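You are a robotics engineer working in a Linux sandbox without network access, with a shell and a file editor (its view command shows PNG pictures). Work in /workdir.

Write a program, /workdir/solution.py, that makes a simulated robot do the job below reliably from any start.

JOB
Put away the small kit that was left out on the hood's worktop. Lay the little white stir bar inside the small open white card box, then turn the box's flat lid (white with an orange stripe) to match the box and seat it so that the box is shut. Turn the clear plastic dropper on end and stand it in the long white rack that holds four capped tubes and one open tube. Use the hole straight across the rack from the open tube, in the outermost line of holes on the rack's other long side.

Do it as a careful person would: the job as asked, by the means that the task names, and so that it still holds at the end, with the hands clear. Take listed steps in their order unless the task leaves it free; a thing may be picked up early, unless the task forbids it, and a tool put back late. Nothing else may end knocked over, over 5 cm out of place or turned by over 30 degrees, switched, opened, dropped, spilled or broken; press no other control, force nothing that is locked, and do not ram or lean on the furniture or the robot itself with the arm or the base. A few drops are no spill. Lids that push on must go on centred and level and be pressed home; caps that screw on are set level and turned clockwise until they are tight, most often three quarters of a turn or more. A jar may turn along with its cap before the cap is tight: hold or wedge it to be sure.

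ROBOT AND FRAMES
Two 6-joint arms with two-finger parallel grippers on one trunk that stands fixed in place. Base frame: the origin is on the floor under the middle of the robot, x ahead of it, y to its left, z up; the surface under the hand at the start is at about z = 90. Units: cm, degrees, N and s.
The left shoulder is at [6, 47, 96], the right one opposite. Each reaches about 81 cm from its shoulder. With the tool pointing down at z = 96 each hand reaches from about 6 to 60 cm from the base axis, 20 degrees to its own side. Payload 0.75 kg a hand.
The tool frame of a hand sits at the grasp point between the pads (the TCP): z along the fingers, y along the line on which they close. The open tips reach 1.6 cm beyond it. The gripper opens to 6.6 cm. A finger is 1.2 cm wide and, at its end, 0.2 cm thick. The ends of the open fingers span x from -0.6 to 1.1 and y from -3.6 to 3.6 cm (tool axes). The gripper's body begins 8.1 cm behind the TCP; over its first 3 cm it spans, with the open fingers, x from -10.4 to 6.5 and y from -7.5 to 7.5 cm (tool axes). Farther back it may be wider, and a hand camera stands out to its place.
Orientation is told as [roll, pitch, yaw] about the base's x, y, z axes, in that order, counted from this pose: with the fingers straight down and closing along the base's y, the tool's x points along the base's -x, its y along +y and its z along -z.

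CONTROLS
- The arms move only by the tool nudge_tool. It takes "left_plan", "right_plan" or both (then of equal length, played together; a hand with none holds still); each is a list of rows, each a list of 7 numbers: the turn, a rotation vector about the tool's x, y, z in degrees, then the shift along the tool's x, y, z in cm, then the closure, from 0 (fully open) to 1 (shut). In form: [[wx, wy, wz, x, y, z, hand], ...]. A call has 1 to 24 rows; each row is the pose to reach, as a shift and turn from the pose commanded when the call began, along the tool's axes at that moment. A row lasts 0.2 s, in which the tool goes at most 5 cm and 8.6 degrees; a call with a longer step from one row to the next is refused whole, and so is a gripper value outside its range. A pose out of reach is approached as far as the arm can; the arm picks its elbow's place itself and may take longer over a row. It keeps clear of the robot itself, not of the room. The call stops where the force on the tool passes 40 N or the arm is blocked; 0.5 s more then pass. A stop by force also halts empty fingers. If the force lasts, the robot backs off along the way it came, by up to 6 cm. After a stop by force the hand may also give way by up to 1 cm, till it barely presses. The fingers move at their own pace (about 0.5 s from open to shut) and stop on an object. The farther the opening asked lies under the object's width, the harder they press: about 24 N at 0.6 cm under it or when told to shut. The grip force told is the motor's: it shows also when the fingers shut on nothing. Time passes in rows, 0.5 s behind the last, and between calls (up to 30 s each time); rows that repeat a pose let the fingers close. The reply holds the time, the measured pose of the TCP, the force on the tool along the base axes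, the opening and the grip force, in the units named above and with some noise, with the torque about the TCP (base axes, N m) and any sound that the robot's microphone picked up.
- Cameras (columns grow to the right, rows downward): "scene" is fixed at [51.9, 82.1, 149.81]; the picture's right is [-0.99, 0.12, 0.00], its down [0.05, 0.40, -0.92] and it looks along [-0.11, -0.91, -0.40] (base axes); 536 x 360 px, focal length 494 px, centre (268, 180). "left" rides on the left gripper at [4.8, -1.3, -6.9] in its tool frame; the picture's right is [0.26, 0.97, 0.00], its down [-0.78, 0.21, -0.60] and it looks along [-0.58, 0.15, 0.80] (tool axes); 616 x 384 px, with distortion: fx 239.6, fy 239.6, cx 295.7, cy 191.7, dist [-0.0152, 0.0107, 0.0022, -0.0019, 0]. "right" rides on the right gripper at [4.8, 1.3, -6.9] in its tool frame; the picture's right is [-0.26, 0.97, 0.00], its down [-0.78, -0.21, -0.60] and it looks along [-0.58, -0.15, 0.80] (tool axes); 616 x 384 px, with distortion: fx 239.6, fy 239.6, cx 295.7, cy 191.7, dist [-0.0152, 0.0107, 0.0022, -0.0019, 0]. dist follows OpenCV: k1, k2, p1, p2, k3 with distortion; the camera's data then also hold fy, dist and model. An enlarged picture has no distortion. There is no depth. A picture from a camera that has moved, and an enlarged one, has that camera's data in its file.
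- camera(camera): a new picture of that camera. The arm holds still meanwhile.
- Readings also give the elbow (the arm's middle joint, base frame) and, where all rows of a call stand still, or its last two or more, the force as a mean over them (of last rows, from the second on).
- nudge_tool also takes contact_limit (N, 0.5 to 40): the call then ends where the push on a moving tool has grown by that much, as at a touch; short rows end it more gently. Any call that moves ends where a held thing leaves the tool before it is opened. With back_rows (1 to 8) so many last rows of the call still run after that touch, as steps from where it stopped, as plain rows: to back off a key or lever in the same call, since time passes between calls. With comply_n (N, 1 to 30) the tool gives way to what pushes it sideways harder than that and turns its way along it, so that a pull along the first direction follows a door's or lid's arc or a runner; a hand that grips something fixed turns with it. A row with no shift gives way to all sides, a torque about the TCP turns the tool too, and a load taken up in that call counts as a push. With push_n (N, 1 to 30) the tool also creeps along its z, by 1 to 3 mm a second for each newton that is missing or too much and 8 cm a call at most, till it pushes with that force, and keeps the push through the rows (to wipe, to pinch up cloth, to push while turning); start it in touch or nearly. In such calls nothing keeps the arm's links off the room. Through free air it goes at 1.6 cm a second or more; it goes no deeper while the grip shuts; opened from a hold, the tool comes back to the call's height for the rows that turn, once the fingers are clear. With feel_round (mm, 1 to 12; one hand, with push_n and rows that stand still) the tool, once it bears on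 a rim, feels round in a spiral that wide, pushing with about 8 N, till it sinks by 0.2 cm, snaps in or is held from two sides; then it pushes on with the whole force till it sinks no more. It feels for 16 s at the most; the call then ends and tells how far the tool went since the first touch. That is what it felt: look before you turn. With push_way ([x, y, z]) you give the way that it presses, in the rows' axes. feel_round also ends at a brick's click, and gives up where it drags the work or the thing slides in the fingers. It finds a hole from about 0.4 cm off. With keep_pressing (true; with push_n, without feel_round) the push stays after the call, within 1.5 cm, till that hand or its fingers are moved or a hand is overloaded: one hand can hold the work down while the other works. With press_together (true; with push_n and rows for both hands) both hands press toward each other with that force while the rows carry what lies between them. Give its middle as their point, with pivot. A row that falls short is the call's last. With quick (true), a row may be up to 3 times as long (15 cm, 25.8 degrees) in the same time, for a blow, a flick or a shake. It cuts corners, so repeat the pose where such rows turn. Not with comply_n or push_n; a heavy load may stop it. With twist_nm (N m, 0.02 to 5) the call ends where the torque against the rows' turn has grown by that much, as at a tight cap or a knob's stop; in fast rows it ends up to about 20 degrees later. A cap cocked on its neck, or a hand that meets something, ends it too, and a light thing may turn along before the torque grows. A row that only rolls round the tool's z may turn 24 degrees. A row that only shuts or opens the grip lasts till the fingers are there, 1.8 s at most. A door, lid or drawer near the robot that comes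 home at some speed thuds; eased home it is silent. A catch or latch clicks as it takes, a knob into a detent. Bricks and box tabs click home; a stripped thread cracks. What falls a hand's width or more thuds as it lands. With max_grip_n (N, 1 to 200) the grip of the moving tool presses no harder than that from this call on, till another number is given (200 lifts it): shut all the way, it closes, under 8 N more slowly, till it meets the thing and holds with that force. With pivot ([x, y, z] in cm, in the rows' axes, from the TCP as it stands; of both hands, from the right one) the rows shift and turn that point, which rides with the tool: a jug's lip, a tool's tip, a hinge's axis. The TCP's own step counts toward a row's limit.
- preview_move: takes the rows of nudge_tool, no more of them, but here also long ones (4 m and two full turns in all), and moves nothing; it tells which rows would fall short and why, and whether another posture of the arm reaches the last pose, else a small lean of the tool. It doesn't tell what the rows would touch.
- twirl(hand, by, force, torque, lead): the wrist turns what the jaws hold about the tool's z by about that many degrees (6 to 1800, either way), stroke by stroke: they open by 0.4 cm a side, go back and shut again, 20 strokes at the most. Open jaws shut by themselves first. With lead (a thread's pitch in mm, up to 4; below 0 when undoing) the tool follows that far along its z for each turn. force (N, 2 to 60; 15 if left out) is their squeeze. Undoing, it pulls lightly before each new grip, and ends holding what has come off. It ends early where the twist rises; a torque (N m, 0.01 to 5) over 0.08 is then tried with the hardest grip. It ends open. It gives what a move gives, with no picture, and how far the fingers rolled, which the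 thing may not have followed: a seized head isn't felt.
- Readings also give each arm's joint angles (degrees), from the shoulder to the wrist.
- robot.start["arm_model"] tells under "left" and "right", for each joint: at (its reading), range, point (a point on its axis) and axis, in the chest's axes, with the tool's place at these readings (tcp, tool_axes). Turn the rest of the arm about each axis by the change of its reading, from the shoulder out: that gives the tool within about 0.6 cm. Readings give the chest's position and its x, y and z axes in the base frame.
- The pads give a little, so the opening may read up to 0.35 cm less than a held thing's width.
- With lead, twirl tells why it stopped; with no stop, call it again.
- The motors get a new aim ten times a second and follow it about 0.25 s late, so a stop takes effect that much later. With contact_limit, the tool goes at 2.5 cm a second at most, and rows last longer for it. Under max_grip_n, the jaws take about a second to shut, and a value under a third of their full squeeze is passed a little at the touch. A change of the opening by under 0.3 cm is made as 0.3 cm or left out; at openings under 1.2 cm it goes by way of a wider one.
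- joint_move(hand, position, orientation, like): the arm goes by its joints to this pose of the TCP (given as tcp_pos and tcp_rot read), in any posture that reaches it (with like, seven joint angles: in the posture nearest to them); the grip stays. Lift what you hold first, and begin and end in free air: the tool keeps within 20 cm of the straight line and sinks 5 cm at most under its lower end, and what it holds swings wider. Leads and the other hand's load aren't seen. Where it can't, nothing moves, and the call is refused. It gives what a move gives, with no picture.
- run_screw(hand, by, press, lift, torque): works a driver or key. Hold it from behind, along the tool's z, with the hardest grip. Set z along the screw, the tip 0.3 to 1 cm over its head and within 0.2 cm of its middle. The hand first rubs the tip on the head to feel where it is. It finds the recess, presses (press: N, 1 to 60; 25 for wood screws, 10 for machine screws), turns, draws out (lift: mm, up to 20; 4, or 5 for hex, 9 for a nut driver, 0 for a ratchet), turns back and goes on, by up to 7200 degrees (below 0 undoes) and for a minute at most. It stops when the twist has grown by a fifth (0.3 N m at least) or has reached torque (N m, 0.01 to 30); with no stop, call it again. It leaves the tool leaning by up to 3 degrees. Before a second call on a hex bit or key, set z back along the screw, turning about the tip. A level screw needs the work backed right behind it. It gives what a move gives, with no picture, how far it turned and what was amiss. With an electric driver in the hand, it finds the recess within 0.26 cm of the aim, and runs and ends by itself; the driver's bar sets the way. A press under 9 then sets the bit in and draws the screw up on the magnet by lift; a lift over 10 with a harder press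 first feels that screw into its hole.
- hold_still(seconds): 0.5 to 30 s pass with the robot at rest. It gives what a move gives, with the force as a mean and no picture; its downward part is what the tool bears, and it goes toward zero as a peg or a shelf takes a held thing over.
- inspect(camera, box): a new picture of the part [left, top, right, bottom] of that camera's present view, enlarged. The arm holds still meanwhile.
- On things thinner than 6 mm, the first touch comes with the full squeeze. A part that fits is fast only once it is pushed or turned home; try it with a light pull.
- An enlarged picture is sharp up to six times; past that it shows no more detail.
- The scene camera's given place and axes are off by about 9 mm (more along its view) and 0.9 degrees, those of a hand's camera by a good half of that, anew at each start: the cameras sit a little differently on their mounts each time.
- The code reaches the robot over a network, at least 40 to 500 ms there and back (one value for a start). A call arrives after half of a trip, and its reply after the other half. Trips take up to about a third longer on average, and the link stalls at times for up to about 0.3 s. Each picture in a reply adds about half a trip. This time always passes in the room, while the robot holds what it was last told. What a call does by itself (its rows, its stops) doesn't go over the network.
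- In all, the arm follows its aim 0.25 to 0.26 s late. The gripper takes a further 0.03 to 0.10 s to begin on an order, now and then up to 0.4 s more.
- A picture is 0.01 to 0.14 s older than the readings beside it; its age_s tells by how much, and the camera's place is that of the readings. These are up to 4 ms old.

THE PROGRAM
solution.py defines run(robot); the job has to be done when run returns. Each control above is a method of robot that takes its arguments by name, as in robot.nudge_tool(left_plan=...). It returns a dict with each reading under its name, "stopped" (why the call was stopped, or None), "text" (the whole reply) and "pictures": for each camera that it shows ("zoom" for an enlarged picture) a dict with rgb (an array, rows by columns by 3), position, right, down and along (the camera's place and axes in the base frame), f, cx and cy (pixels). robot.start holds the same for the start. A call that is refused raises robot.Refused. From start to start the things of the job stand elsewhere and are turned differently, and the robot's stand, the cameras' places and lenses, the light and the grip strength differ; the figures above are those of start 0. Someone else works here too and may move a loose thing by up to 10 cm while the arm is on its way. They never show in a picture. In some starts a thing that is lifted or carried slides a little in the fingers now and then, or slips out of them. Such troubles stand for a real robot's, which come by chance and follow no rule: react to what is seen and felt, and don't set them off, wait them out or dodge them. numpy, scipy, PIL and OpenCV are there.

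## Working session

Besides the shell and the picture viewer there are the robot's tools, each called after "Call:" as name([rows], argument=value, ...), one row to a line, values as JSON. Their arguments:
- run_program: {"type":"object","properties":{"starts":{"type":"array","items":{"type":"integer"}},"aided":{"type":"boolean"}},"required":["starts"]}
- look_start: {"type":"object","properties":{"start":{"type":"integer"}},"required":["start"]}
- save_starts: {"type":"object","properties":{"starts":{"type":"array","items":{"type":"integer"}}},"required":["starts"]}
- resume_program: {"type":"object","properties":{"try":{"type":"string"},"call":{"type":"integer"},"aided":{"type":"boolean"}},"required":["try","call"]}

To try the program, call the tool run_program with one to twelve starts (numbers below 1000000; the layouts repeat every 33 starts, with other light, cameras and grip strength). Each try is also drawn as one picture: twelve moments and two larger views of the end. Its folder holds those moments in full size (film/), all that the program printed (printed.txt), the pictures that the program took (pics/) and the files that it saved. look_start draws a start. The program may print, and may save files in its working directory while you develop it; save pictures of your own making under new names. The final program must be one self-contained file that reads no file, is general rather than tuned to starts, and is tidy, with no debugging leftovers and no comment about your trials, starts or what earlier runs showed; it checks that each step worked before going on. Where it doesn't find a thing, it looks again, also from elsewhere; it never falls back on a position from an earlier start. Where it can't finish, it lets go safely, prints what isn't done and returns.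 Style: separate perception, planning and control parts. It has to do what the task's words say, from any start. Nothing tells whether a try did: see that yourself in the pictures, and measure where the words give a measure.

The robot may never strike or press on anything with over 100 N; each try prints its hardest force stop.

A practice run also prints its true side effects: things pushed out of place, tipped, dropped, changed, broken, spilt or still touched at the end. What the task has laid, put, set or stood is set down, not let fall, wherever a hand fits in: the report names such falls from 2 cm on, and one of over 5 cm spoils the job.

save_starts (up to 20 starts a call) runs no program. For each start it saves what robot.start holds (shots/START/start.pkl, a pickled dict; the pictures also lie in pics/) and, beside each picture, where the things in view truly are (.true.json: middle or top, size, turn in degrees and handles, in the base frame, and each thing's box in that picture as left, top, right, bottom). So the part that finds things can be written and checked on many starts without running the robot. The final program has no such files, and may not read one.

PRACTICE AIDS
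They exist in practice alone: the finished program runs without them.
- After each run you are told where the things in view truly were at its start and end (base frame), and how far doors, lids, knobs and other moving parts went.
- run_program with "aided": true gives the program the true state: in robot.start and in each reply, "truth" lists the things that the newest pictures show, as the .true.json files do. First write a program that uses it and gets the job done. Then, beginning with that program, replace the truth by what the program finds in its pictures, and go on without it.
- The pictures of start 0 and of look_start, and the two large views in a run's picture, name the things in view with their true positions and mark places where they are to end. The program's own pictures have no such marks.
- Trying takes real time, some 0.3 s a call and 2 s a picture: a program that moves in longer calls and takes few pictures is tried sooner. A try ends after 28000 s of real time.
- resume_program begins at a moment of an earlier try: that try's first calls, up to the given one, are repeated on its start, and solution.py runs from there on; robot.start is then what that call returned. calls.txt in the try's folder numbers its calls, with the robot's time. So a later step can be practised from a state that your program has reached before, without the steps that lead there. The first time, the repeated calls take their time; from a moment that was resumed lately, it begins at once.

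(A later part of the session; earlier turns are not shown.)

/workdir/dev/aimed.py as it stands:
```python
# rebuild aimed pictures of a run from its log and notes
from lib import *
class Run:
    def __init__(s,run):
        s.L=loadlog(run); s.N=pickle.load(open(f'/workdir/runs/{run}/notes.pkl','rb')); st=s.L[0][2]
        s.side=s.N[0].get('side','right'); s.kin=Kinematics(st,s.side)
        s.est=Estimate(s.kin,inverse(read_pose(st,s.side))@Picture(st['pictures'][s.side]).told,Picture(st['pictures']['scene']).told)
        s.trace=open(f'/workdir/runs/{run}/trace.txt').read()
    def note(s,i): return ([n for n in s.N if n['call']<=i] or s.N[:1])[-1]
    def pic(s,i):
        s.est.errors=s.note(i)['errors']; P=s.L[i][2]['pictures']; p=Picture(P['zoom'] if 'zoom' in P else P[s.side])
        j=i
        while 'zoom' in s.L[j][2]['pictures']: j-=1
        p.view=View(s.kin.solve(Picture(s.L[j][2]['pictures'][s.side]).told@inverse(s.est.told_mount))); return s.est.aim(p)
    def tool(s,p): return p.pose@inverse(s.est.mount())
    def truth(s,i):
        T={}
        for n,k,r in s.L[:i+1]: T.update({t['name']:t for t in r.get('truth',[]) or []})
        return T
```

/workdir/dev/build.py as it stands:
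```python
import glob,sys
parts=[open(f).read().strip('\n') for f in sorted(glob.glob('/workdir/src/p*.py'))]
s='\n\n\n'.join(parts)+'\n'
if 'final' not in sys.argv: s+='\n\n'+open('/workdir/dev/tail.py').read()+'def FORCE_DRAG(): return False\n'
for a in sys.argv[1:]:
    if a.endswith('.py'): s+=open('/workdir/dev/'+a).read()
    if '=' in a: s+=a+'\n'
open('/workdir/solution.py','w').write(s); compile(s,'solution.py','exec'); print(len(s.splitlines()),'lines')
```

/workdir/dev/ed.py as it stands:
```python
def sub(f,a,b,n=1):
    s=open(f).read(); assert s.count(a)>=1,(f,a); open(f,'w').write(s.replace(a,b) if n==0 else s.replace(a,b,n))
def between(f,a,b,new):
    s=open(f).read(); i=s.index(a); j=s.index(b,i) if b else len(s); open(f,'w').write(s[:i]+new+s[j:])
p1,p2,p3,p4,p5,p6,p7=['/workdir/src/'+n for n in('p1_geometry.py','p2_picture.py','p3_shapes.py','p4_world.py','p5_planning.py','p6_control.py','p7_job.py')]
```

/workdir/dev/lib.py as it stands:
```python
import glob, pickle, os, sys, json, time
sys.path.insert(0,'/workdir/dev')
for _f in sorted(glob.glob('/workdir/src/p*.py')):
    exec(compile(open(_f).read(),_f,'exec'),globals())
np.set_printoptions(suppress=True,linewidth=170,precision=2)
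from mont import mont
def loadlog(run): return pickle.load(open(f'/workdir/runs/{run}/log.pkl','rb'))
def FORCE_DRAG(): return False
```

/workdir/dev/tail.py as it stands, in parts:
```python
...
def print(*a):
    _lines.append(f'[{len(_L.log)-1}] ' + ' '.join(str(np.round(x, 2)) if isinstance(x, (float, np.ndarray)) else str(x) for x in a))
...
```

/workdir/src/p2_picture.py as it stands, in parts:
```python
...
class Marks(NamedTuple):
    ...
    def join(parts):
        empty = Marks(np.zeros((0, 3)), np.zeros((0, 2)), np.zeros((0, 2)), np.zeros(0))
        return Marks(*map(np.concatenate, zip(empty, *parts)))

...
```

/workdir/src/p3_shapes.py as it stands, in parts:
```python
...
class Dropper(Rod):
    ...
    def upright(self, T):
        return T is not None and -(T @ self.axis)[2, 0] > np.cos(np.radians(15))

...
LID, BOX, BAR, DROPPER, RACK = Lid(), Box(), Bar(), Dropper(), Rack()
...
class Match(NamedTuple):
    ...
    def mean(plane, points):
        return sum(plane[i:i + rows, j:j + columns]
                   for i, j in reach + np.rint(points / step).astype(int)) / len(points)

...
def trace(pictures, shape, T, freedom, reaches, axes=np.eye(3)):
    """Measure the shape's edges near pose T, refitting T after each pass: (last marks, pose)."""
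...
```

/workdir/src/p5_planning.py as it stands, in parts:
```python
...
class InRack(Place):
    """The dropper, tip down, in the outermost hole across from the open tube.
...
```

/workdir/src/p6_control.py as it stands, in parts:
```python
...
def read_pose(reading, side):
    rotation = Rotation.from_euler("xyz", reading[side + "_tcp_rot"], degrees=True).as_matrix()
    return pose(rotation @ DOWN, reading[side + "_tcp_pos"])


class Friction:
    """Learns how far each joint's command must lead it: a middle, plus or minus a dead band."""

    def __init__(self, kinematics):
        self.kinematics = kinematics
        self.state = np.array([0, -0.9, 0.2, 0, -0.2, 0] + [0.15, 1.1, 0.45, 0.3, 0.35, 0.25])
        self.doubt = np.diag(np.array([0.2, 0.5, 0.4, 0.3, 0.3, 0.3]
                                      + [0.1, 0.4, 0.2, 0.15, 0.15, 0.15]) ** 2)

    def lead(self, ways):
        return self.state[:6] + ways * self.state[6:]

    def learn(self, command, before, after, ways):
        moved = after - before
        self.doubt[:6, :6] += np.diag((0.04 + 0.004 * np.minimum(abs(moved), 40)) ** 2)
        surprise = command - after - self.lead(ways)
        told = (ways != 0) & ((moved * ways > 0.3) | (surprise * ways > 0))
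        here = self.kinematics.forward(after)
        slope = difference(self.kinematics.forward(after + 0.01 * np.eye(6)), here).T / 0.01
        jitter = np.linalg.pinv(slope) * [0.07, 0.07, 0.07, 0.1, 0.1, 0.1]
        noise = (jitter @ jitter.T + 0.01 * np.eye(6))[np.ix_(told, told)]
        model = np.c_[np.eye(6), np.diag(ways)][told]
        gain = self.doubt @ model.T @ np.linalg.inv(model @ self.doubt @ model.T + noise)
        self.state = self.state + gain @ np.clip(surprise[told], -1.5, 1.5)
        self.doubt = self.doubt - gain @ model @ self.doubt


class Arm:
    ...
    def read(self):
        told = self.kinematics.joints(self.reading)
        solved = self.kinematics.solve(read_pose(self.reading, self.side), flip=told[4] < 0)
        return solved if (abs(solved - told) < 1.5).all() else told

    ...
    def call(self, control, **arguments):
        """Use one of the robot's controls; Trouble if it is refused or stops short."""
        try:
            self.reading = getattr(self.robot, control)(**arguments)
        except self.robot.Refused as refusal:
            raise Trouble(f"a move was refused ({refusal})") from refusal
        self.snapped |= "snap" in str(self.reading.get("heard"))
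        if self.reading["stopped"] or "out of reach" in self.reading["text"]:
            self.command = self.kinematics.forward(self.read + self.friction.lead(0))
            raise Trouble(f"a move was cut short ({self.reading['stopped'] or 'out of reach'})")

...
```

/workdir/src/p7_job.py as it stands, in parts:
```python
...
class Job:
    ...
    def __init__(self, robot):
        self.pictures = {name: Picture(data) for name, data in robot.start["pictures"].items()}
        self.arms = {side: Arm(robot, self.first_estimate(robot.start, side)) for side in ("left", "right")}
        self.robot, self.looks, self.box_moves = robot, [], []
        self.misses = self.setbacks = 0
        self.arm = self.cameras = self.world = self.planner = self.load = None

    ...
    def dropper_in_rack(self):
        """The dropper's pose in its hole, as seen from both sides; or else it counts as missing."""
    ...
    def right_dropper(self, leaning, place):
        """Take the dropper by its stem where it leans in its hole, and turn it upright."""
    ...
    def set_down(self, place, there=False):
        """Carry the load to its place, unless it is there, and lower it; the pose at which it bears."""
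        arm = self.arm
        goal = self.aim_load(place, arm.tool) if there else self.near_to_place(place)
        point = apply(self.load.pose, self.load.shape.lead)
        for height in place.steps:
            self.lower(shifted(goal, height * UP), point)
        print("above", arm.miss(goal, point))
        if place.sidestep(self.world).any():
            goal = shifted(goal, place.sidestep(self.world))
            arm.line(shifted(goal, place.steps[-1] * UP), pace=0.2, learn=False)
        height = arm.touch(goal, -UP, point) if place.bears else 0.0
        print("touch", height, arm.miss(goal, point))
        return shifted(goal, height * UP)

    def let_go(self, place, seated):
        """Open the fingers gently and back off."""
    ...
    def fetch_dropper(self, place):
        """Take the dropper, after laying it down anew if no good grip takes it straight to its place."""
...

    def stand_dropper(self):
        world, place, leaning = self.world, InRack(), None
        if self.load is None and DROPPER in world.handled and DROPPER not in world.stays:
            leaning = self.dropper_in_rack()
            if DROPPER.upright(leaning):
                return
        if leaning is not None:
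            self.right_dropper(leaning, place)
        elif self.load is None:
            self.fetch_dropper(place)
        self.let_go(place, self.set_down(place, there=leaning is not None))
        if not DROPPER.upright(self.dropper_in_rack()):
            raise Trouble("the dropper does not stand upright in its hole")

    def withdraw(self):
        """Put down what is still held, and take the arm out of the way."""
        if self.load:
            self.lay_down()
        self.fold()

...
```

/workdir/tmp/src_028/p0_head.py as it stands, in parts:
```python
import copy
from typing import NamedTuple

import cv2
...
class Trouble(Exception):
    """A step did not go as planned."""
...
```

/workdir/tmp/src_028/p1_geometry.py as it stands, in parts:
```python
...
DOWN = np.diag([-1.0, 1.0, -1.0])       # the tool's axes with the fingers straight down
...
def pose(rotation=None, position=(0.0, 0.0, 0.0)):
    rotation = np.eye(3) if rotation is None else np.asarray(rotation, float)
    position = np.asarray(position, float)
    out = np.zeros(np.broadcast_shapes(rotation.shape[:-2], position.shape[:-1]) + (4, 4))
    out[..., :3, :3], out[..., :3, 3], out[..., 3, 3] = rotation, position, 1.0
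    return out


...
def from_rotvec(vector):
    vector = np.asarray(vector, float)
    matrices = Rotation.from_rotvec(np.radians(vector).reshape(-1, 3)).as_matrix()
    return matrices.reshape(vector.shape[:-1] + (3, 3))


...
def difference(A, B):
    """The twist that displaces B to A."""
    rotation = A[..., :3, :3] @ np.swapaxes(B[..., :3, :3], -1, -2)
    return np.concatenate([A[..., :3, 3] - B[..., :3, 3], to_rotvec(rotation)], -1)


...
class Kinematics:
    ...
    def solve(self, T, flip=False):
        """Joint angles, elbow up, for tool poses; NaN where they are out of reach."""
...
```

```bash
cd /workdir && cat > /tmp/t.py <<'EOF'
from aimed import *
def commands(R,side='right'):
    cmd=None; out={}
    for i,(n,k,r) in enumerate(R.L):
        if n=='joint_move' and k['hand']==side:
            cmd=pose(Rotation.from_euler('xyz',k['orientation'],degrees=True).as_matrix()@DOWN,k['position'])
        if n=='nudge_tool' and side+'_plan' in k:
            row=np.array(k[side+'_plan'][-1]); cmd=cmd@pose(from_rotvec(row[:3]),row[3:6]); out[i]=cmd
    return out
R=Run('034_start37'); C=commands(R)
print(R.L[0][2]['arm_model']['right'])
for i in range(96,len(R.L)):
    if i in C: print(i,R.kin.solve(C[i]).round(1),np.array(R.L[i][2]['right_joint angles'])[[0,1,3,4,5,6]], difference(C[i],read_pose(R.L[i][2],'right')).round(2))
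R=Run('031_start27'); C=commands(R)
for i,(n,k,r) in enumerate(R.L):
    if 'out of reach' in r.get('text',''): print(i,R.kin.solve(C[i]).round(1),r['right_joint angles'],[l for l in r['text'].split('\n') if 'reach' in l])
EOF
dev/x /tmp/t.py; sed -n '/^class Kinematics/,$p' src/p1_geometry.py
```

```text
{'at': [49.49, 2.84, 0.0, 76.16, -0.01, 101.49, 49.34], 'range': [[-175.0, 175.0], [-104.0, 70.0], [0.0, 0.0], [2.0, 178.0], [-175.0, 175.0], [-105.0, 126.0], [-175.0, 175.0]], 'point': [[6.0, -47.0, -4.8], [6.0, -47.0, 0.0], [6.0, -47.0, 0.0], [10.83, -41.35, 29.67], [23.58, -26.42, 33.48], [29.96, -18.95, 35.39], [29.9, -19.03, 24.92]], 'axis': [[0.0, 0.0, 1.0], [-0.7603, 0.6495, 0.0], [0.0, 0.0, 0.0], [-0.7603, 0.6495, 0.0], [0.6376, 0.7464, 0.1907], [-0.7603, 0.6496, -0.0002], [-0.0055, -0.0068, -1.0]], 'slides': [False, False, False, False, False, False, False], 'tcp': [29.86, -19.09, 15.42], 'tool_axes': [[-1.0, -0.0019, 0.0047], [-0.0019, 1.0, -0.0068], [-0.0047, -0.0068, -1.0]]}
96 [ 35.6  42.9  52.  -50.3  28.7  54.9] [ 35.5  44.6  51.8 -49.9  29.1  54.8] [-0.19  0.01  2.08  0.73 -1.58  0.35]
97 [ 35.5  44.7  54.1 -54.2  26.7  59.3] [ 35.5  45.2  54.  -53.6  27.   58.9] [-0.05  0.1   0.64  0.15 -0.7   0.27]
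98 [ 35.5  43.6  53.7 -54.2  27.3  59.3] [ 35.5  45.2  53.9 -52.7  27.3  57.7] [-0.01 -0.08  2.37  1.2  -1.98 -0.34]
99 [ 35.6  43.5  53.8 -54.3  27.   59.4] [ 35.5  45.2  53.9 -53.9  27.2  59. ] [-0.1   0.04  2.22  1.02 -1.67  0.2 ]
100 [ 35.6  45.4  55.7 -57.9  25.4  63.4] [ 35.5  45.6  55.6 -57.7  25.7  63. ] [-0.05  0.12  0.3   0.35 -0.25  0.26]
101 [ 35.6  45.4  55.3 -57.5  25.7  63. ] [ 35.5  45.6  55.5 -57.3  25.7  62.3] [ 0.02  0.06  0.52  0.61 -0.35 -0.21]
102 [ 35.6  45.5  55.3 -57.7  26.   63.5] [ 35.5  45.7  55.5 -57.6  25.8  63. ] [ 0.    0.01  0.36  0.41 -0.15 -0.25]
103 [ 35.6  45.6  55.7 -57.5  26.   63.1] [ 35.5  45.7  55.5 -57.7  25.8  63. ] [-0.08 -0.04  0.    0.22  0.3  -0.2 ]
104 [ 35.6  45.6  55.8 -57.4  25.7  63.4] [ 35.5  45.7  55.5 -57.6  25.8  62.9] [-0.09  0.01 -0.17  0.43  0.44 -0.18]
105 [ 35.6  45.7  55.5 -57.3  26.   63.3] [ 35.5  45.7  55.4 -57.4  25.8  63. ] [-0.03 -0.04 -0.04  0.29  0.28 -0.26]
106 [ 36.2  44.4  56.2 -58.4  26.3  64.4] [ 35.8  45.6  55.8 -58.7  25.9  63.9] [-0.39  0.26  1.09  0.93 -0.27 -0.19]
107 [ 36.2  45.8  56.6 -59.5  25.7  65.6] [ 35.8  45.6  56.  -59.5  25.9  64.7] [-0.33  0.41 -0.71  0.37  0.77  0.14]
108 [ 36.2  45.9  56.8 -60.2  25.3  66.3] [ 35.8  45.6  56.3 -60.8  25.2  65.9] [-0.35  0.36 -0.89  0.37  1.2  -0.02]
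109 [ 36.2  46.1  57.  -60.3  25.6  67. ] [ 35.8  45.6  56.4 -61.1  25.3  66.8] [-0.38  0.23 -1.25 -0.07  1.56 -0.16]
110 [ 36.2  46.1  57.  -60.3  25.6  67. ] [ 35.9  45.6  56.4 -61.3  25.3  67. ] [-0.37  0.23 -1.26 -0.07  1.56 -0.16]
class Kinematics:
    """One arm: waist, shoulder, elbow and a spherical wrist, with the right arm's signs."""

    JOINTS = [0, 1, 3, 4, 5, 6]

    def __init__(self, start, side):
        model = start["arm_model"][side]
        at, point, axis, limits = (np.array(model[key], float)[self.JOINTS]
                                   for key in ("at", "point", "axis", "range"))
        upper, fore, hand = point[2] - point[1], point[4] - point[2], model["tcp"] - point[4]
        self.side = side
        self.shoulder = point[1] + np.round(start["chest position"], 1)
        self.lengths = np.linalg.norm([upper, fore, hand], axis=1)
        self.signs = np.sign([axis[0, 2], 1, 1, axis[3] @ fore, 1, axis[5] @ hand])
        self.limits = np.sort(limits * self.signs[:, None], axis=1)
        outward = turn(2, at[0] * self.signs[0])[:, 0]
        self.crank = np.degrees(np.arctan2(upper @ outward, upper[2])) - at[1]

    def joints(self, reading):
        return np.array(reading[self.side + "_joint angles"], float)[self.JOINTS] * self.signs

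    def chain(self, q):
        """The elbow's place, the forearm's pose at the wrist, and the tool's pose."""
        q = np.asarray(q, float)
        waist = turn(2, q[..., 0])
        elbow = self.shoulder + self.lengths[0] * (waist @ turn(1, q[..., 1] + self.crank))[..., 2]
        fore = waist @ turn(1, q[..., 1] + q[..., 2]) @ turn(2, q[..., 3])
        wrist = elbow + self.lengths[1] * fore[..., 2]
        tool = fore @ turn(1, q[..., 4]) @ turn(2, q[..., 5])
        return elbow, pose(fore, wrist), pose(tool, wrist + self.lengths[2] * tool[..., 2])

    def forward(self, q):
        return self.chain(q)[2]

    def solve(self, T, flip=False):
        """Joint angles, elbow up, for tool poses; NaN where they are out of reach."""
        upper, fore, hand = self.lengths
        wrist = T[..., :3, 3] - hand * T[..., :3, 2] - self.shoulder
        cosine = ((wrist ** 2).sum(-1) - upper ** 2 - fore ** 2) / (2 * upper * fore)
        bend = np.arccos(np.where(abs(cosine) < 1, cosine, np.nan))
        lean = (np.arctan2(np.hypot(wrist[..., 0], wrist[..., 1]), wrist[..., 2])
                - np.arctan2(fore * np.sin(bend), upper + fore * np.cos(bend)))
        q = [heading(wrist), np.degrees(lean) - self.crank, np.degrees(bend) + self.crank]
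        M = np.swapaxes(turn(2, q[0]) @ turn(1, q[1] + q[2]), -1, -2) @ T[..., :3, :3]
        s = -1.0 if flip else 1.0
        q += [np.degrees(np.arctan2(s * M[..., 1, 2], s * M[..., 0, 2])),
              s * np.degrees(np.arccos(np.clip(M[..., 2, 2], -1, 1))),
              np.degrees(np.arctan2(s * M[..., 2, 1], -s * M[..., 2, 0]))]
        return np.stack(q, -1)

    def gravity(self, q):
        """The links' weight as a torque on each joint (N m, roughly)."""
        elbow, fore, tool = self.chain(q)
        wrist = fore[..., :3, 3]
        side = turn(2, np.asarray(q)[..., 0])[..., 1]
        weights = [(8.0, (self.shoulder + elbow) / 2), (7.5, (elbow + wrist) / 2),
                   (9.0, (wrist + tool[..., :3, 3]) / 2)]
        joints = [(self.shoulder, side, 0), (elbow, side, 1),
                  (wrist, fore[..., :3, 2], 2), (wrist, fore[..., :3, 1], 2)]
        torques = [sum((np.cross(at - origin, -w * UP) * axis).sum(-1) for w, at in weights[first:])
                   for origin, axis, first in joints]
        none = np.zeros_like(torques[0])
        return np.stack([none, *torques, none], -1) / 100
```

```bash
cd /workdir && cp solution.py tmp/sol_keep.py && cat > solution.py <<'EOF'
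def run(robot):
    def go(row,n=3):
        r=robot.nudge_tool(right_plan=[row]*n)
        print(row, r['right_joint angles'], r['right_tcp_pos'], r['right_tcp_rot'], [l[60:] for l in r['text'].split('\n') if 'reach' in l])
    go([0,0,0,0,0,0,0.5]); go([0,0,0,0,0,0,0.5])
    go([0,0,0,-1,0,-1,0.5]); go([0,0,0,0,0,-2,0.5]); go([0,0,0,0,0,-2,0.5]);go([0,0,0,0,0,-4,0.5]); go([0,0,0,0,0,-4,0.5])
EOF
```

```text
(no output)
```

Call:
resume_program(try="034_start37", call=110)

```text
start 37: the program ran to its end; ended at 213 s after 7 calls; force stops 0; side effects: none; picture: runs/035_start37/film.png
truly, at the start (base frame, cm): stir bar middle [47.1, -18.7, 90.5], turned 174.0 degrees; indicator paper box middle [46.5, -8.7, 91.3], turned 61.0 degrees; dropper middle [57.3, -9.8, 90.7], turned -95.0 degrees; sample rack front hole top [70.2, -11.5, 90.5], turned -92.0 degrees; heat knob middle [42.9, -26.5, 96.6], turned to 0.0 degrees (shut 0.0, open 270.0); large flask middle [54.8, -31.0, 110.1], turned -104.0 degrees; thermometer middle [54.8, -31.4, 116.6], turned -135.0 degrees; hotplate stirrer middle [51.3, -31.2, 115.0], turned -90.0 degrees; box lid middle [48.0, 0.0, 90.1], turned -90.0 degrees; small beaker middle [70.0, 46.0, 93.6], turned -125.0 degrees; teaspoon middle [68.5, 65.5, 90.7], turned -84.0 degrees; battery balance tare key middle [75.1, 54.1, 93.6], slid to -0.0 (shut 0.0, open 0.2); rubber stopper middle [71.0, 22.0, 103.7], turned -60.0 degrees; mixer switch middle [75.1, 32.6, 92.9], turned to -11.0 degrees (shut -11.0, open 11.0); small flask middle [71.0, 22.0, 96.8], turned -60.0 degrees
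truly, at the end (base frame, cm): stir bar middle [47.1, -18.7, 90.5], turned 174.0 degrees; dropper middle [65.8, -10.8, 97.5], turned -54.0 degrees; sample rack front hole top [67.2, -12.1, 90.5], turned -92.0 degrees; tube cap middle [72.8, -14.2, 99.9], turned -120.0 degrees; tube cap middle [72.8, -16.1, 99.9], turned -105.0 degrees; sample rack middle [70.0, -11.2, 92.6], turned -92.0 degrees; tube cap middle [72.0, -19.9, 99.9], turned -113.0 degrees; tube cap middle [72.7, -18.0, 99.9], turned -70.0 degrees; sample tube middle [72.8, -14.2, 95.3], turned -120.0 degrees; sample tube middle [72.8, -16.1, 95.3], turned -105.0 degrees; blank tube middle [72.9, -12.3, 94.5], turned -90.0 degrees; sample tube middle [72.7, -18.0, 95.3], turned -70.0 degrees; sample tube middle [72.3, -19.9, 95.3], turned -113.0 degrees; large flask middle [54.8, -31.0, 110.1], turned -104.0 degrees; hotplate stirrer middle [51.3, -31.2, 115.0], turned -90.0 degrees; box lid middle [48.0, 0.0, 90.1], turned -90.0 degrees
truly, parts that move: heat knob turns from 0 (shut) to 270 (open) degrees: 0 at the start, 0 to 0 on the way, 0 at the end; battery balance tare key slides from 0 (shut) to 2 (open) mm: -0 at the start, -0 to -0 on the way, -0 at the end; mixer switch turns from -11 (shut) to 11 (open) degrees: -11 at the start, -11 to -11 on the way, -11 at the end
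[0, 0, 0, 0, 0, 0, 0.5] [35.9, 45.6, 0.0, 56.4, -61.5, 25.3, 67.1] [68.55, -11.03, 98.75] [-3.9, -67.2, 16.1] []
[0, 0, 0, 0, 0, 0, 0.5] [35.9, 45.6, 0.0, 56.4, -61.6, 25.3, 67.1] [68.55, -11.03, 98.74] [-4.0, -67.2, 16.2] []
[0, 0, 0, -1, 0, -1, 0.5] [36.4, 45.6, 0.0, 60.8, -71.1, 24.3, 77.2] [67.84, -11.12, 96.51] [-5.6, -67.2, 17.5] []
[0, 0, 0, 0, 0, -2, 0.5] [37.1, 41.9, 0.0, 67.5, -76.0, 24.2, 83.0] [66.05, -11.53, 96.5] [-5.6, -66.6, 17.6] []
[0, 0, 0, 0, 0, -2, 0.5] [38.1, 38.4, 0.0, 73.4, -79.8, 24.3, 87.8] [64.16, -11.73, 96.61] [-5.2, -66.0, 17.5] []
[0, 0, 0, 0, 0, -4, 0.5] [40.0, 30.8, 0.0, 83.2, -84.6, 25.8, 94.0] [60.6, -12.5, 98.48] [-5.1, -66.2, 17.3] []
[0, 0, 0, 0, 0, -4, 0.5] [42.3, 23.9, 0.0, 91.5, -87.1, 27.8, 97.6] [56.99, -13.21, 100.19] [-5.3, -66.3, 17.5] []
```

```bash
cd /workdir && cat src/p0_head.py && cat > /tmp/e.py <<'EOF'
from ed import *
sub(p6,'''class Friction:''','''def fell_short(reading):
    """Whether a row was out of reach by more than a trifle."""
    gaps = re.findall(r"short by ([\\d.]+) cm and ([\\d.]+) degrees", reading["text"])
    return "out of reach" in reading["text"] and (
        not gaps or any(float(cm) > 0.5 or float(degrees) > 5 for cm, degrees in gaps))


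class Friction:''')
sub(p6,'''if self.reading["stopped"] or "out of reach" in self.reading["text"]:''','''if self.reading["stopped"] or fell_short(self.reading):''')
sub('/workdir/src/p0_head.py','import copy\n','import copy\nimport re\n')
sub(p7,"for height in place.steps:","for height in place.steps[-1:] if there else place.steps:")
EOF
dev/x /tmp/e.py; grep -n "def trace_held_dropper" -A45 src/p3_shapes.py
```

```text
import copy
from typing import NamedTuple

import cv2
import numpy as np
from scipy.sparse.csgraph import dijkstra
from scipy.spatial.transform import Rotation


class Trouble(Exception):
    """A step did not go as planned."""


class Missing(Trouble):
    """A thing was not found, though it was looked for all over."""
490:def trace_held_dropper(picture, held):
491-    """The same for the dropper, of which the camera can only tell how it sits sideways."""
492-    along = held[:3, 0]
493-    axes = np.stack([along, unit(np.cross(np.cross(along, Y), along)), unit(np.cross(along, Y))], 1)
494-    T = trace([picture], DROPPER, held, [0.01, 0.1, 0.01, 0.01, 0.01, 2.5], (0.4, 0.25, 0.15), axes)[1]
495-    print("held", (difference(T, held).reshape(2, 3) @ axes).ravel().round(2), scores(picture, DROPPER, np.array([held, T])))
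496-    return T
497-
498-
499-def finger_edges(opening):
500-    """The straight parts of the open fingers' outlines, in the tool's frame."""
501-    edges = []
502-    for s in (-1, 1):
503-        back, front, outer, back_root, outer_root = (
504-            np.array([x, s * (opening / 2 + y), z]) for x, y, z in
505-            [(-0.19, 0, 1.6), (0.8, 0, 1.6), (0.8, 0.19, 1.6), (-1.43, 0.34, -2), (1.33, 1.31, -1)])
506-        edges += [Edge(back, back_root, X, slack=0.005), Edge(back, front, -UP, slack=0.005),
507-                  Edge(outer, outer_root, -X, slack=0.005)]
508-    return edges
509-
510-
511-def trace_fingers(picture, mount, opening, search):
512-    """Marks of the fingers in the tool's frame; with `search` the mount may be a cm or two off."""
513-    placed, picture.pose, edges = picture.pose, mount, finger_edges(opening)
514-    zoom = picture.focal[0] / 240
515-    if search:
516-        shifts, support = grid(*[np.arange(-45, 46, 1.5) / 240] * 2), 0.0
517-        shade = np.log(picture.channel("bright") + 20)
518-        for edge in edges:
519-            _, plane, normal = edge_samples(picture, edge, 12)
520-            beside, on = (picture.sample(shade, picture.pixel(plane + shifts[:, None] + s * normal))
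521-                          for s in (-0.01, 0.01))
522-            support = support + np.clip(beside - on, 0, 0.7).sum(1)
523-        picture.pose = shifted(mount, -9.5 * mount[:3, :2] @ shifts[support.argmax()])
524-    for reach in (12, 6, 3, 2) if search else (3,):
525-        found = [measure_edge(picture, edge, reach * zoom, masked=False) for edge in edges]
526-        marks = Marks.join([f[0] for f in found if f and f[1] > 10])
527-        tool = fit_pose([(marks, mount)], mount @ inverse(picture.pose), [1, 1, 1, 0.3, 0.3, 0.3])
528-        picture.pose = inverse(tool) @ mount
529-    picture.pose = placed
530-    return marks
```

```bash
cd /workdir && cat > /tmp/e.py <<'EOF'
from ed import *
between(p7,"    def stand_dropper(self):","    def withdraw(self):",'''    def stand_dropper(self):
        world, place, leaning = self.world, InRack(), None
        if self.load is None and DROPPER in world.handled and DROPPER not in world.stays:
            leaning = self.dropper_in_rack()
            if DROPPER.upright(leaning):
                return
        if leaning is not None:
            self.rightings += 1
            if self.rightings > 4:
                return print("The dropper stands in its hole, but it leans.")
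            self.right_dropper(leaning, place)
        elif self.load is None:
            self.fetch_dropper(place)
        self.let_go(place, self.set_down(place, there=leaning is not None))
        if not DROPPER.upright(self.dropper_in_rack()):
            raise Trouble("the dropper does not stand upright in its hole")

''')
sub(p7,"self.misses = self.setbacks = 0","self.misses = self.setbacks = self.rightings = 0")
EOF
dev/x /tmp/e.py; python dev/build.py exp_drop.py "_INC=[3,-3,3,3,3,-3,3,3]"
```

```text
2500 lines
```

Call:
run_program(starts=[37,19,32], aided=true)

```text
start 37: the program ran to its end; ended at 269 s after 135 calls; force stops 0; side effects: dropper is still touched; picture: runs/036_start37/film.png
truly, at the start (base frame, cm): stir bar middle [47.1, -18.7, 90.5], turned 174.0 degrees; indicator paper box middle [46.5, -8.7, 91.3], turned 61.0 degrees; dropper middle [57.3, -9.8, 90.7], turned -95.0 degrees; sample rack front hole top [70.2, -11.5, 90.5], turned -92.0 degrees; heat knob middle [42.9, -26.5, 96.6], turned to 0.0 degrees (shut 0.0, open 270.0); large flask middle [54.8, -31.0, 110.1], turned -104.0 degrees; thermometer middle [54.8, -31.4, 116.6], turned -135.0 degrees; hotplate stirrer middle [51.3, -31.2, 115.0], turned -90.0 degrees; box lid middle [48.0, 0.0, 90.1], turned -90.0 degrees; small beaker middle [70.0, 46.0, 93.6], turned -125.0 degrees; teaspoon middle [68.5, 65.5, 90.7], turned -84.0 degrees; battery balance tare key middle [75.1, 54.1, 93.6], slid to -0.0 (shut 0.0, open 0.2); rubber stopper middle [71.0, 22.0, 103.7], turned -60.0 degrees; mixer switch middle [75.1, 32.6, 92.9], turned to -11.0 degrees (shut -11.0, open 11.0); small flask middle [71.0, 22.0, 96.8], turned -60.0 degrees
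truly, at the end (base frame, cm): stir bar middle [47.1, -18.7, 90.5], turned 174.0 degrees; indicator paper box middle [46.5, -8.7, 91.3], turned 61.0 degrees; dropper middle [70.2, -11.8, 100.1], turned 120.0 degrees; sample rack front hole top [70.5, -11.4, 90.5], turned -92.0 degrees; tube cap middle [76.1, -13.5, 99.9], turned -121.0 degrees; tube cap middle [76.0, -15.4, 99.9], turned -106.0 degrees; sample tube middle [76.1, -13.5, 95.3], turned -121.0 degrees; blank tube middle [76.2, -11.7, 94.5], turned -91.0 degrees; tube cap middle [75.9, -17.3, 99.9], turned -71.0 degrees; sample tube middle [76.0, -15.5, 95.3], turned -106.0 degrees; sample rack middle [73.4, -10.6, 92.6], turned -92.0 degrees; sample tube middle [75.9, -17.3, 95.3], turned -71.0 degrees; tube cap middle [75.9, -19.2, 99.9], turned -116.0 degrees; sample tube middle [75.8, -19.2, 95.3], turned -116.0 degrees; hotplate cord middle [87.1, -22.9, 91.7]; large flask middle [54.8, -31.0, 110.1], turned -104.0 degrees
truly, parts that move: heat knob turns from 0 (shut) to 270 (open) degrees: 0 at the start, 0 to 0 on the way, 0 at the end; battery balance tare key slides from 0 (shut) to 2 (open) mm: -0 at the start, -0 to -0 on the way, -0 at the end; mixer switch turns from -11 (shut) to 11 (open) degrees: -11 at the start, -11 to -11 on the way, -11 at the end; stir knob turns from 0 (shut) to 270 (open) degrees: 90 at the start, 90 to 90 on the way, 90 at the end
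eated); job.arm.grip(FULL_OPENING)
  File "solution.py", line 2452, in g
    r = f(self, *a, **k)
  File "solution.py", line 2242, in set_down
    self.lower(shifted(goal, height * UP), point)
    ~~~~~~~~~~^^^^^^^^^^^^^^^^^^^^^^^^^^^^^^^^^^^
  File "solution.py", line 2204, in lower
    raise Trouble("the hand was held up on its way down")
<run_path>.Trouble: the hand was held up on its way down

[122] EXP 3 tilt 90 yaw -57.0 c [-0.6  0.2  7.7] rack [73.1, -10.6, 92.6] -> tilt 105 yaw -12.0 c [-1.5  0.2  7.3] rack [73.1, -10.6, 92.6] seen 20.24
[135] Traceback (most recent call last):
  File "solution.py", line 2469, in run
    try: _run(_L)
         ~~~~^^^^
  File "solution.py", line 2493,  cpu 35s calls 136

start 19: the program ran to its end; ended at 579 s after 268 calls; force stops 0; side effects: none; picture: runs/036_start19/film.png
truly, at the start (base frame, cm): stir bar middle [45.1, -23.0, 90.5], turned -12.0 degrees; indicator paper box middle [37.4, -14.8, 91.4], turned 118.0 degrees; dropper middle [53.7, -10.8, 90.7], turned 76.0 degrees; sample rack front hole top [65.2, -16.5, 90.5], turned -92.0 degrees; heat knob middle [37.9, -31.5, 96.6], turned to 0.0 degrees (shut 0.0, open 270.0); thermometer middle [49.8, -36.4, 116.6], turned -135.0 degrees; large flask middle [49.8, -36.0, 110.1], turned -104.0 degrees; stir knob middle [37.9, -41.0, 96.6], turned to 90.0 degrees (shut 0.0, open 270.0); hotplate stirrer middle [46.3, -36.2, 115.0], turned -90.0 degrees; box lid middle [43.0, -5.0, 90.1], turned -90.0 degrees; small beaker middle [65.0, 41.0, 93.6], turned -125.0 degrees; tube cap middle [70.7, -24.3, 99.9], turned -115.0 degrees; tube cap middle [70.8, -22.4, 99.9], turned -70.0 degrees; teaspoon middle [63.5, 60.5, 90.7], turned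 -84.0 degrees; tube cap middle [70.8, -20.5, 99.9], turned -105.0 degrees; tube cap middle [70.9, -18.6, 99.9], turned -120.0 degrees
truly, at the end (base frame, cm): stir bar middle [45.1, -23.0, 90.5], turned -12.0 degrees; indicator paper box middle [37.4, -14.8, 91.4], turned 118.0 degrees; dropper middle [64.0, -15.5, 98.2], turned -57.0 degrees; sample rack front hole top [64.8, -16.3, 90.5], turned -92.0 degrees; tube cap middle [70.4, -20.3, 99.9], turned -106.0 degrees; tube cap middle [70.5, -18.4, 99.9], turned -121.0 degrees; tube cap middle [70.3, -22.2, 99.9], turned -71.0 degrees; tube cap middle [70.3, -24.1, 99.9], turned -116.0 degrees; sample tube middle [70.4, -20.3, 95.3], turned -106.0 degrees; sample tube middle [70.5, -18.4, 95.3], turned -121.0 degrees; sample tube middle [70.4, -22.2, 95.3], turned -71.0 degrees; blank tube middle [70.6, -16.5, 94.5], turned -91.0 degrees; sample tube middle [70.3, -24.1, 95.3], turned -116.0 degrees; sample rack middle [67.7, -15.5, 92.6], turned -92.0 degrees; large flask middle [49.8, -36.0, 110.1], turned -104.0 degrees; hotplate stirrer middle [46.3, -36.2, 115.0], turned -90.0 degrees
truly, parts that move: heat knob turns from 0 (shut) to 270 (open) degrees: 0 at the start, 0 to 0 on the way, 0 at the end; stir knob turns from 0 (shut) to 270 (open) degrees: 90 at the start, 90 to 90 on the way, 90 at the end
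 c [-1.4  1.3  6.9] rack [68.0, -15.5, 92.6] seen 27.79
[215] EXP -3 tilt 84 yaw 128.0 c [0.  0.3 7.8] rack [68.0, -15.7, 92.6] -> tilt 98 yaw 50.0 c [-1.4 -1.2  6.9] rack [68.0, -15.6, 92.6] seen 27.74
[242] EXP 3 tilt 90 yaw -100.0 c [-0.7  0.6  7.9] rack [68.0, -15.6, 92.6] -> tilt 90 yaw -88.0 c [-0.8  0.7  7.7] rack [68.0, -15.6, 92.6] seen 4.3
[268] EXP 3 tilt 90 yaw -91.0 c [-0.5  0.5  7.7] rack [67.7, -15.5, 92.6] -> tilt 93 yaw -57.0 c [-0.8  0.8  7.7] rack [67.7, -15.5, 92.6] seen 8.22 cpu 34s calls 269

start 32: the program ran to its end; ended at 283 s after 116 calls; force stops 0; side effects: none; picture: runs/036_start32/film.png
truly, at the start (base frame, cm): stir bar middle [37.8, 29.7, 90.5], turned 109.0 degrees; indicator paper box middle [40.6, 39.8, 91.3], turned -175.0 degrees; dropper middle [48.9, 35.7, 90.7], turned -95.0 degrees; sample rack front hole top [60.2, 38.5, 90.5], turned -92.0 degrees; heat knob middle [32.9, 23.5, 96.6], turned to 0.0 degrees (shut 0.0, open 270.0); thermometer middle [44.8, 18.6, 116.6], turned -135.0 degrees; large flask middle [44.8, 19.0, 110.1], turned -104.0 degrees; pump plug middle [19.1, -60.5, 98.5], turned -117.0 degrees; pliers handle middle [36.3, -46.7, 90.6], turned to 0.0 degrees (shut 0.0, open 24.0); spout cap middle [51.5, -51.4, 103.2], turned -172.0 degrees; pliers middle [37.4, -44.0, 90.7], turned 178.0 degrees; hotplate stirrer middle [41.3, 18.8, 115.0], turned -90.0 degrees; stir knob middle [32.9, 14.0, 96.6], turned to 90.0 degrees (shut 0.0, open 270.0); funnel clamp middle [38.7, -22.1, 111.0], turned -131.0 degrees; white wipe middle [39.2, -53.6, 90.1], its own corners [[33.6, -50.9, 90.1], [33.9, -50.9, 90.2], [44.8, -51.2, 90.2], [44.5, -51.2, 90.1]], 55% lying open;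 spare hose middle [33.1, -36.2, 89.1]
truly, at the end (base frame, cm): stir bar middle [37.8, 29.7, 90.5], turned 109.0 degrees; indicator paper box middle [40.6, 39.8, 91.3], turned -175.0 degrees; dropper middle [58.6, 36.1, 97.4], turned 44.0 degrees; sample rack front hole top [59.9, 37.6, 90.5], turned -91.0 degrees; tube cap middle [65.5, 33.7, 99.9], turned -104.0 degrees; tube cap middle [66.1, 36.1, 99.9], turned -120.0 degrees; tube cap middle [65.5, 31.7, 99.9], turned -71.0 degrees; sample tube middle [65.8, 35.8, 95.3], turned -120.0 degrees; sample tube middle [65.5, 33.7, 95.3], turned -104.0 degrees; blank tube middle [65.6, 37.5, 94.5], turned -93.0 degrees; tube cap middle [65.4, 29.8, 99.9], turned -116.0 degrees; sample rack middle [62.8, 38.5, 92.6], turned -91.0 degrees; sample tube middle [65.5, 31.7, 95.3], turned -71.0 degrees; sample tube middle [65.4, 29.8, 95.3], turned -116.0 degrees; cold water valve middle [18.0, -60.1, 113.5], turned to 180.0 degrees (shut 0.0, open 180.0); pump plug middle [19.1, -60.5, 98.5], turned -117.0 degrees
truly, parts that move: heat knob turns from 0 (shut) to 270 (open) degrees: 0 at the start, 0 to 0 on the way, 0 at the end; pliers handle turns from 0 (shut) to 24 (open) degrees: 0 at the start, 0 to 0 on the way, 0 at the end; stir knob turns from 0 (shut) to 270 (open) degrees: 90 at the start, 90 to 90 on the way, 90 at the end; cold water valve turns from 0 (shut) to 180 (open) degrees: 180 at the start, 180 to 180 on the way, 180 at the end
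[92] EXP 3 tilt 88 yaw -78.0 c [-0.7  0.5  7.7] rack [62.9, 39.5, 92.6] -> tilt 88 yaw -76.0 c [-0.7  0.5  7.7] rack [62.9, 39.5, 92.6] seen 6.92
[116] EXP -3 tilt 89 yaw 150.0 c [-0.3 -0.3  7.7] rack [62.9, 39.5, 92.6] -> tilt 112 yaw 44.0 c [-1.3 -1.5  6.9] rack [62.8, 38.5, 92.6] seen None cpu 30s calls 117
```

```bash
cd /workdir && for s in 37 19 32; do echo == $s; grep -h "EXP\|regripped\|standing\|Trouble" runs/036_start$s/trace.txt | cut -c1-200; done
```

```text
== 37
[122] standing 0.30621156 [-0.2  0.3] [-19.65   2.6 ]
[122] EXP 3 tilt 90 yaw -57.0 c [-0.6  0.2  7.7] rack [73.1, -10.6, 92.6] -> tilt 105 yaw -12.0 c [-1.5  0.2  7.3] rack [73.1, -10.6, 92.6] seen 20.24
[134] regripped tilt 89 yaw 132.0 c [-0.3 -0.6  9.3] rack [73.4, -10.6, 92.6]
    raise Trouble("the hand was held up on its way down")
<run_path>.Trouble: the hand was held up on its way down
== 19
[91] standing 0.40572175 [-0.2  0.5] [-3.42  3.77]
[91] EXP 3 tilt 89 yaw -94.0 c [-0.5  0.7  7.7] rack [68.1, -15.5, 92.6] -> tilt 92 yaw -40.0 c [-0.8  0.6  7.7] rack [68.1, -15.5, 92.6] seen 5.09
[96] regripped tilt 88 yaw 151.0 c [-0.1 -0.5  8.7] rack [68.1, -15.5, 92.6]
[115] standing 0.51092935 [-0.5 -0.3] [  8.22 -20.85]
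[115] EXP -3 tilt 89 yaw 134.0 c [-0.4 -0.1  7.7] rack [68.1, -15.5, 92.6] -> tilt 86 yaw 106.0 c [ 0.  -1.4  7.3] rack [68.1, -15.5, 92.6] seen 23.02
[124] regripped tilt 94 yaw -27.0 c [-0.3  0.5  9.3] rack [68.2, -15.7, 92.6]
[139] standing 0.40246955 [-0.39  0.2 ] [-18.05   7.08]
[139] EXP 3 tilt 94 yaw -27.0 c [-0.7  0.5  7.7] rack [68.2, -15.5, 92.6] -> tilt 107 yaw -14.0 c [-1.6  0.6  7.3] rack [68.2, -15.5, 92.6] seen 19.78
[149] regripped tilt 90 yaw -97.0 c [-0.4  0.4  8.8] rack [68.2, -15.5, 92.6]
[168] standing 0.47968033 [-0.2  0.5] [-3.41  5.13]
[168] EXP 3 tilt 91 yaw -84.0 c [-0.6  0.7  7.7] rack [68.2, -15.5, 92.6] -> tilt 93 yaw -46.0 c [-0.9  0.8  7.7] rack [68.2, -15.5, 92.6] seen 6.17
[175] regripped tilt 92 yaw -28.0 c [-0.8  0.2  8.7] rack [68.1, -15.5, 92.6]
[190] standing 0.42096877 [-0.5  0.5] [-17.63  20.07]
[190] EXP 3 tilt 93 yaw -25.0 c [-0.9  0.4  7.7] rack [68.0, -15.5, 92.6] -> tilt 106 yaw -52.0 c [-1.4  1.3  6.9] rack [68.0, -15.5, 92.6] seen 27.79
[199] regripped tilt 85 yaw 130.0 c [0.4 0.  9.1] rack [68.0, -15.7, 92.6]
[215] standing 0.4676648 [-0.5 -0.5] [-19.15 -18.56]
[215] EXP -3 tilt 84 yaw 128.0 c [0.  0.3 7.8] rack [68.0, -15.7, 92.6] -> tilt 98 yaw 50.0 c [-1.4 -1.2  6.9] rack [68.0, -15.6, 92.6] seen 27.74
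[225] regripped tilt 90 yaw -111.0 c [-0.4  0.4  9.2] rack [68.0, -15.6, 92.6]
[242] standing 0.414793 [-0.3  0.5] [-2.05  3.77]
[242] EXP 3 tilt 90 yaw -100.0 c [-0.7  0.6  7.9] rack [68.0, -15.6, 92.6] -> tilt 90 yaw -88.0 c [-0.8  0.7  7.7] rack [68.0, -15.6, 92.6] seen 4.3
[251] regripped tilt 90 yaw -88.0 c [-0.4  0.2  8.8] rack [68.0, -15.5, 92.6]
[268] standing 0.47553128 [-0.5  0.5] [-5.44  6.12]
[268] EXP 3 tilt 90 yaw -91.0 c [-0.5  0.5  7.7] rack [67.7, -15.5, 92.6] -> tilt 93 yaw -57.0 c [-0.8  0.8  7.7] rack [67.7, -15.5, 92.6] seen 8.22
== 32
[92] standing 0.380413 [-0.2  0.3] [-5.8   3.75]
[92] EXP 3 tilt 88 yaw -78.0 c [-0.7  0.5  7.7] rack [62.9, 39.5, 92.6] -> tilt 88 yaw -76.0 c [-0.7  0.5  7.7] rack [62.9, 39.5, 92.6] seen 6.92
[99] regripped tilt 89 yaw 153.0 c [-0.1 -0.6  8.9] rack [62.9, 39.5, 92.6]
[116] standing 0.15699506 [0.18 0.1 ] [ -1.94 -10.81]
[116] EXP -3 tilt 89 yaw 150.0 c [-0.3 -0.3  7.7] rack [62.9, 39.5, 92.6] -> tilt 112 yaw 44.0 c [-1.3 -1.5  6.9] rack [62.8, 38.5, 92.6] seen None
```

```bash
cd /workdir && cat > /tmp/t.py <<'EOF'
from aimed import *
import sys
def show(run,a,b):
    R=Run(run); print(run)
    for i in range(a,b):
        n,k,r=R.L[i]; t={x['name']:x for x in r.get('truth',[])}
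        d=t.get('dropper'); h=t.get('sample rack front hole'); side='right' if '32' not in run else 'left'
        print(i,n,r[side+'_width'],r[side+'_tcp_pos'],r[side+'_force'],d and (d['centre'],d['tilt'],d['yaw']),h and h['top'])
    print(d)
show('036_start37',100,123)
EOF
dev/x /tmp/t.py; grep -n "set_down\|let_go\|above\|touch" runs/036_start37/trace.txt
```

```text
036_start37
100 nudge_tool 0.63 [68.8, -11.16, 100.21] [2.6, 3.2, 5.6] ([69.9, -11.3, 99.6], 89, -81.0) [70.2, -11.5, 90.5]
101 nudge_tool 0.63 [68.82, -11.29, 100.13] [17.4, 14.6, -1.5] ([69.9, -11.4, 99.5], 89, -78.0) [70.2, -11.5, 90.5]
102 nudge_tool 0.63 [68.81, -11.29, 100.13] [16.7, 13.9, -1.2] ([69.9, -11.4, 99.5], 89, -78.0) [70.2, -11.5, 90.5]
103 nudge_tool 0.63 [68.8, -11.31, 100.11] [11.5, 7.9, -3.6] ([69.9, -11.4, 99.5], 89, -78.0) [70.2, -11.5, 90.5]
104 nudge_tool 0.63 [68.74, -11.26, 99.96] [16.8, 14.5, -2.1] ([69.9, -11.4, 99.3], 89, -83.0) [70.2, -11.5, 90.5]
105 nudge_tool 0.63 [68.82, -11.18, 98.8] [7.3, 7.6, 7.2] ([69.9, -11.3, 98.2], 88, -84.0) [70.2, -11.5, 90.5]
106 nudge_tool 0.63 [68.82, -11.22, 98.81] [15.9, 13.5, 3.2] ([69.9, -11.4, 98.2], 89, -84.0) [70.2, -11.5, 90.5]
107 nudge_tool 0.63 [68.81, -11.23, 98.81] [14.4, 11.8, 3.6] ([69.9, -11.4, 98.2], 89, -84.0) [70.2, -11.5, 90.5]
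108 nudge_tool 0.63 [68.76, -11.27, 98.83] [7.6, 4.2, 1.5] ([69.9, -11.4, 98.2], 89, -77.0) [70.2, -11.5, 90.5]
109 nudge_tool 0.63 [68.76, -11.24, 98.81] [4.0, 4.5, 7.2] ([69.9, -11.4, 98.2], 89, -76.0) [70.2, -11.5, 90.5]
110 nudge_tool 0.63 [68.74, -11.24, 98.8] [6.0, 4.9, 6.5] ([69.9, -11.4, 98.2], 89, -75.0) [70.2, -11.5, 90.5]
111 nudge_tool 0.63 [68.53, -11.21, 98.78] [16.7, 11.2, 2.7] ([69.7, -11.3, 98.2], 90, -61.0) [70.2, -11.5, 90.5]
112 nudge_tool 0.63 [68.54, -11.13, 98.73] [9.3, 6.8, 10.4] ([69.7, -11.3, 98.2], 90, -62.0) [70.2, -11.5, 90.5]
113 nudge_tool 0.63 [68.52, -11.14, 98.72] [13.2, 9.0, 10.6] ([69.6, -11.3, 98.2], 90, -58.0) [70.2, -11.5, 90.5]
114 nudge_tool 0.63 [68.52, -11.14, 98.73] [3.4, 1.5, 10.6] ([69.6, -11.3, 98.2], 90, -57.0) [70.2, -11.5, 90.5]
115 nudge_tool 1.04 [68.51, -11.11, 98.75] [5.9, 5.0, -0.2] ([68.7, -11.3, 97.8], 105, -12.0) [70.2, -11.5, 90.5]
116 nudge_tool 3.4 [68.52, -11.13, 98.79] [8.4, 6.4, 0.4] ([68.7, -11.3, 97.8], 105, -12.0) [70.2, -11.5, 90.5]
117 nudge_tool 3.4 [63.57, -12.08, 99.63] [18.4, 11.9, -5.2] ([68.7, -11.3, 97.8], 105, -12.0) [70.2, -11.5, 90.5]
118 nudge_tool 6.59 [63.47, -12.11, 99.65] [10.3, 8.2, -6.3] ([68.7, -11.3, 97.8], 105, -12.0) [70.2, -11.5, 90.5]
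119 nudge_tool 6.59 [64.41, -10.51, 98.85] [-17.9, -19.0, -0.3] ([68.7, -11.3, 97.8], 105, -12.0) [70.2, -11.5, 90.5]
34:[50] touch 0.06 [-0.1  -0.12 -0.06 -0.28  0.28  0.05]
37:[53] > set_down OnTable
39:[57] above [-0.    0.05 -0.54  0.03 -0.19 -0.05]
40:[60] touch 0.18 [-0.13  0.01 -0.18 -0.17  0.21  0.08]
41:[61] > let_go OnTable ndarray
49:[79] touch 0.13 [-0.1  -0.06 -0.13 -0.2   0.51 -0.  ]
52:[82] > set_down InRack bool
57:[110] above [-0.15 -0.03 -1.15  0.    0.72 -0.03]
58:[114] touch 1.11 [-0.34  0.21 -1.11 -0.21  1.22  0.11]
59:[114] > let_go InRack ndarray
67:[134] > set_down InRack bool
73:    seated=job.set_down(place,there); a=_truth_line(); job.let_go(place,seated); job.arm.grip(FULL_OPENING)
76:  File "solution.py", line 2242, in set_downTraceback (most recent call last):
  File "/tmp/t.py", line 10, in <module>
    show('036_start37',100,123)
    ~~~~^^^^^^^^^^^^^^^^^^^^^^^
  File "/tmp/t.py", line 8, in show
    print(i,n,r[side+'_width'],r[side+'_tcp_pos'],r[side+'_force'],d and (d['centre'],d['tilt'],d['yaw']),h and h['top'])
              ~^^^^^^^^^^^^^^^
KeyError: 'right_width'
```

```bash
cd /workdir && cat > /tmp/t.py <<'EOF'
import glob,re,numpy as np
out=[]
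for f in sorted(glob.glob('/workdir/runs/0[23]*/trace.txt')):
    L=open(f).read().split('\n')
    for i,l in enumerate(L):
        if 'set_down InRack' in l:
            for m in L[i+1:i+25]:
                if '] touch' in m: out.append((f.split('/')[3],float(m.split()[2]))); break
            break
print(' '.join(f"{a[1:3]}/{a.split('start')[1]}:{b}" for a,b in out)); v=np.array([b for a,b in out]); print(v.mean(),v.std())
EOF
dev/x /tmp/t.py
```

```text
27/0:0.09 27/19:-0.03 27/21:0.16 27/22:0.15 27/24:0.08 27/26:0.82 27/27:-0.04 27/29:0.05 27/3:0.05 27/30:0.15 27/31:0.11 27/32:0.08 28/19:0.0 28/21:0.53 28/27:-0.01 28/32:0.1 28/34:-0.08 28/37:0.09 28/41:0.02 28/43:-0.06 28/46:0.15 28/57:0.04 28/58:0.87 31/27:0.12 32/27:-0.21 33/27:0.03 33/37:0.58 34/19:0.01 34/27:0.04 34/37:1.04 36/19:-0.01 36/32:0.08 36/37:1.11
0.18515151515151515 0.3238230082614923
```

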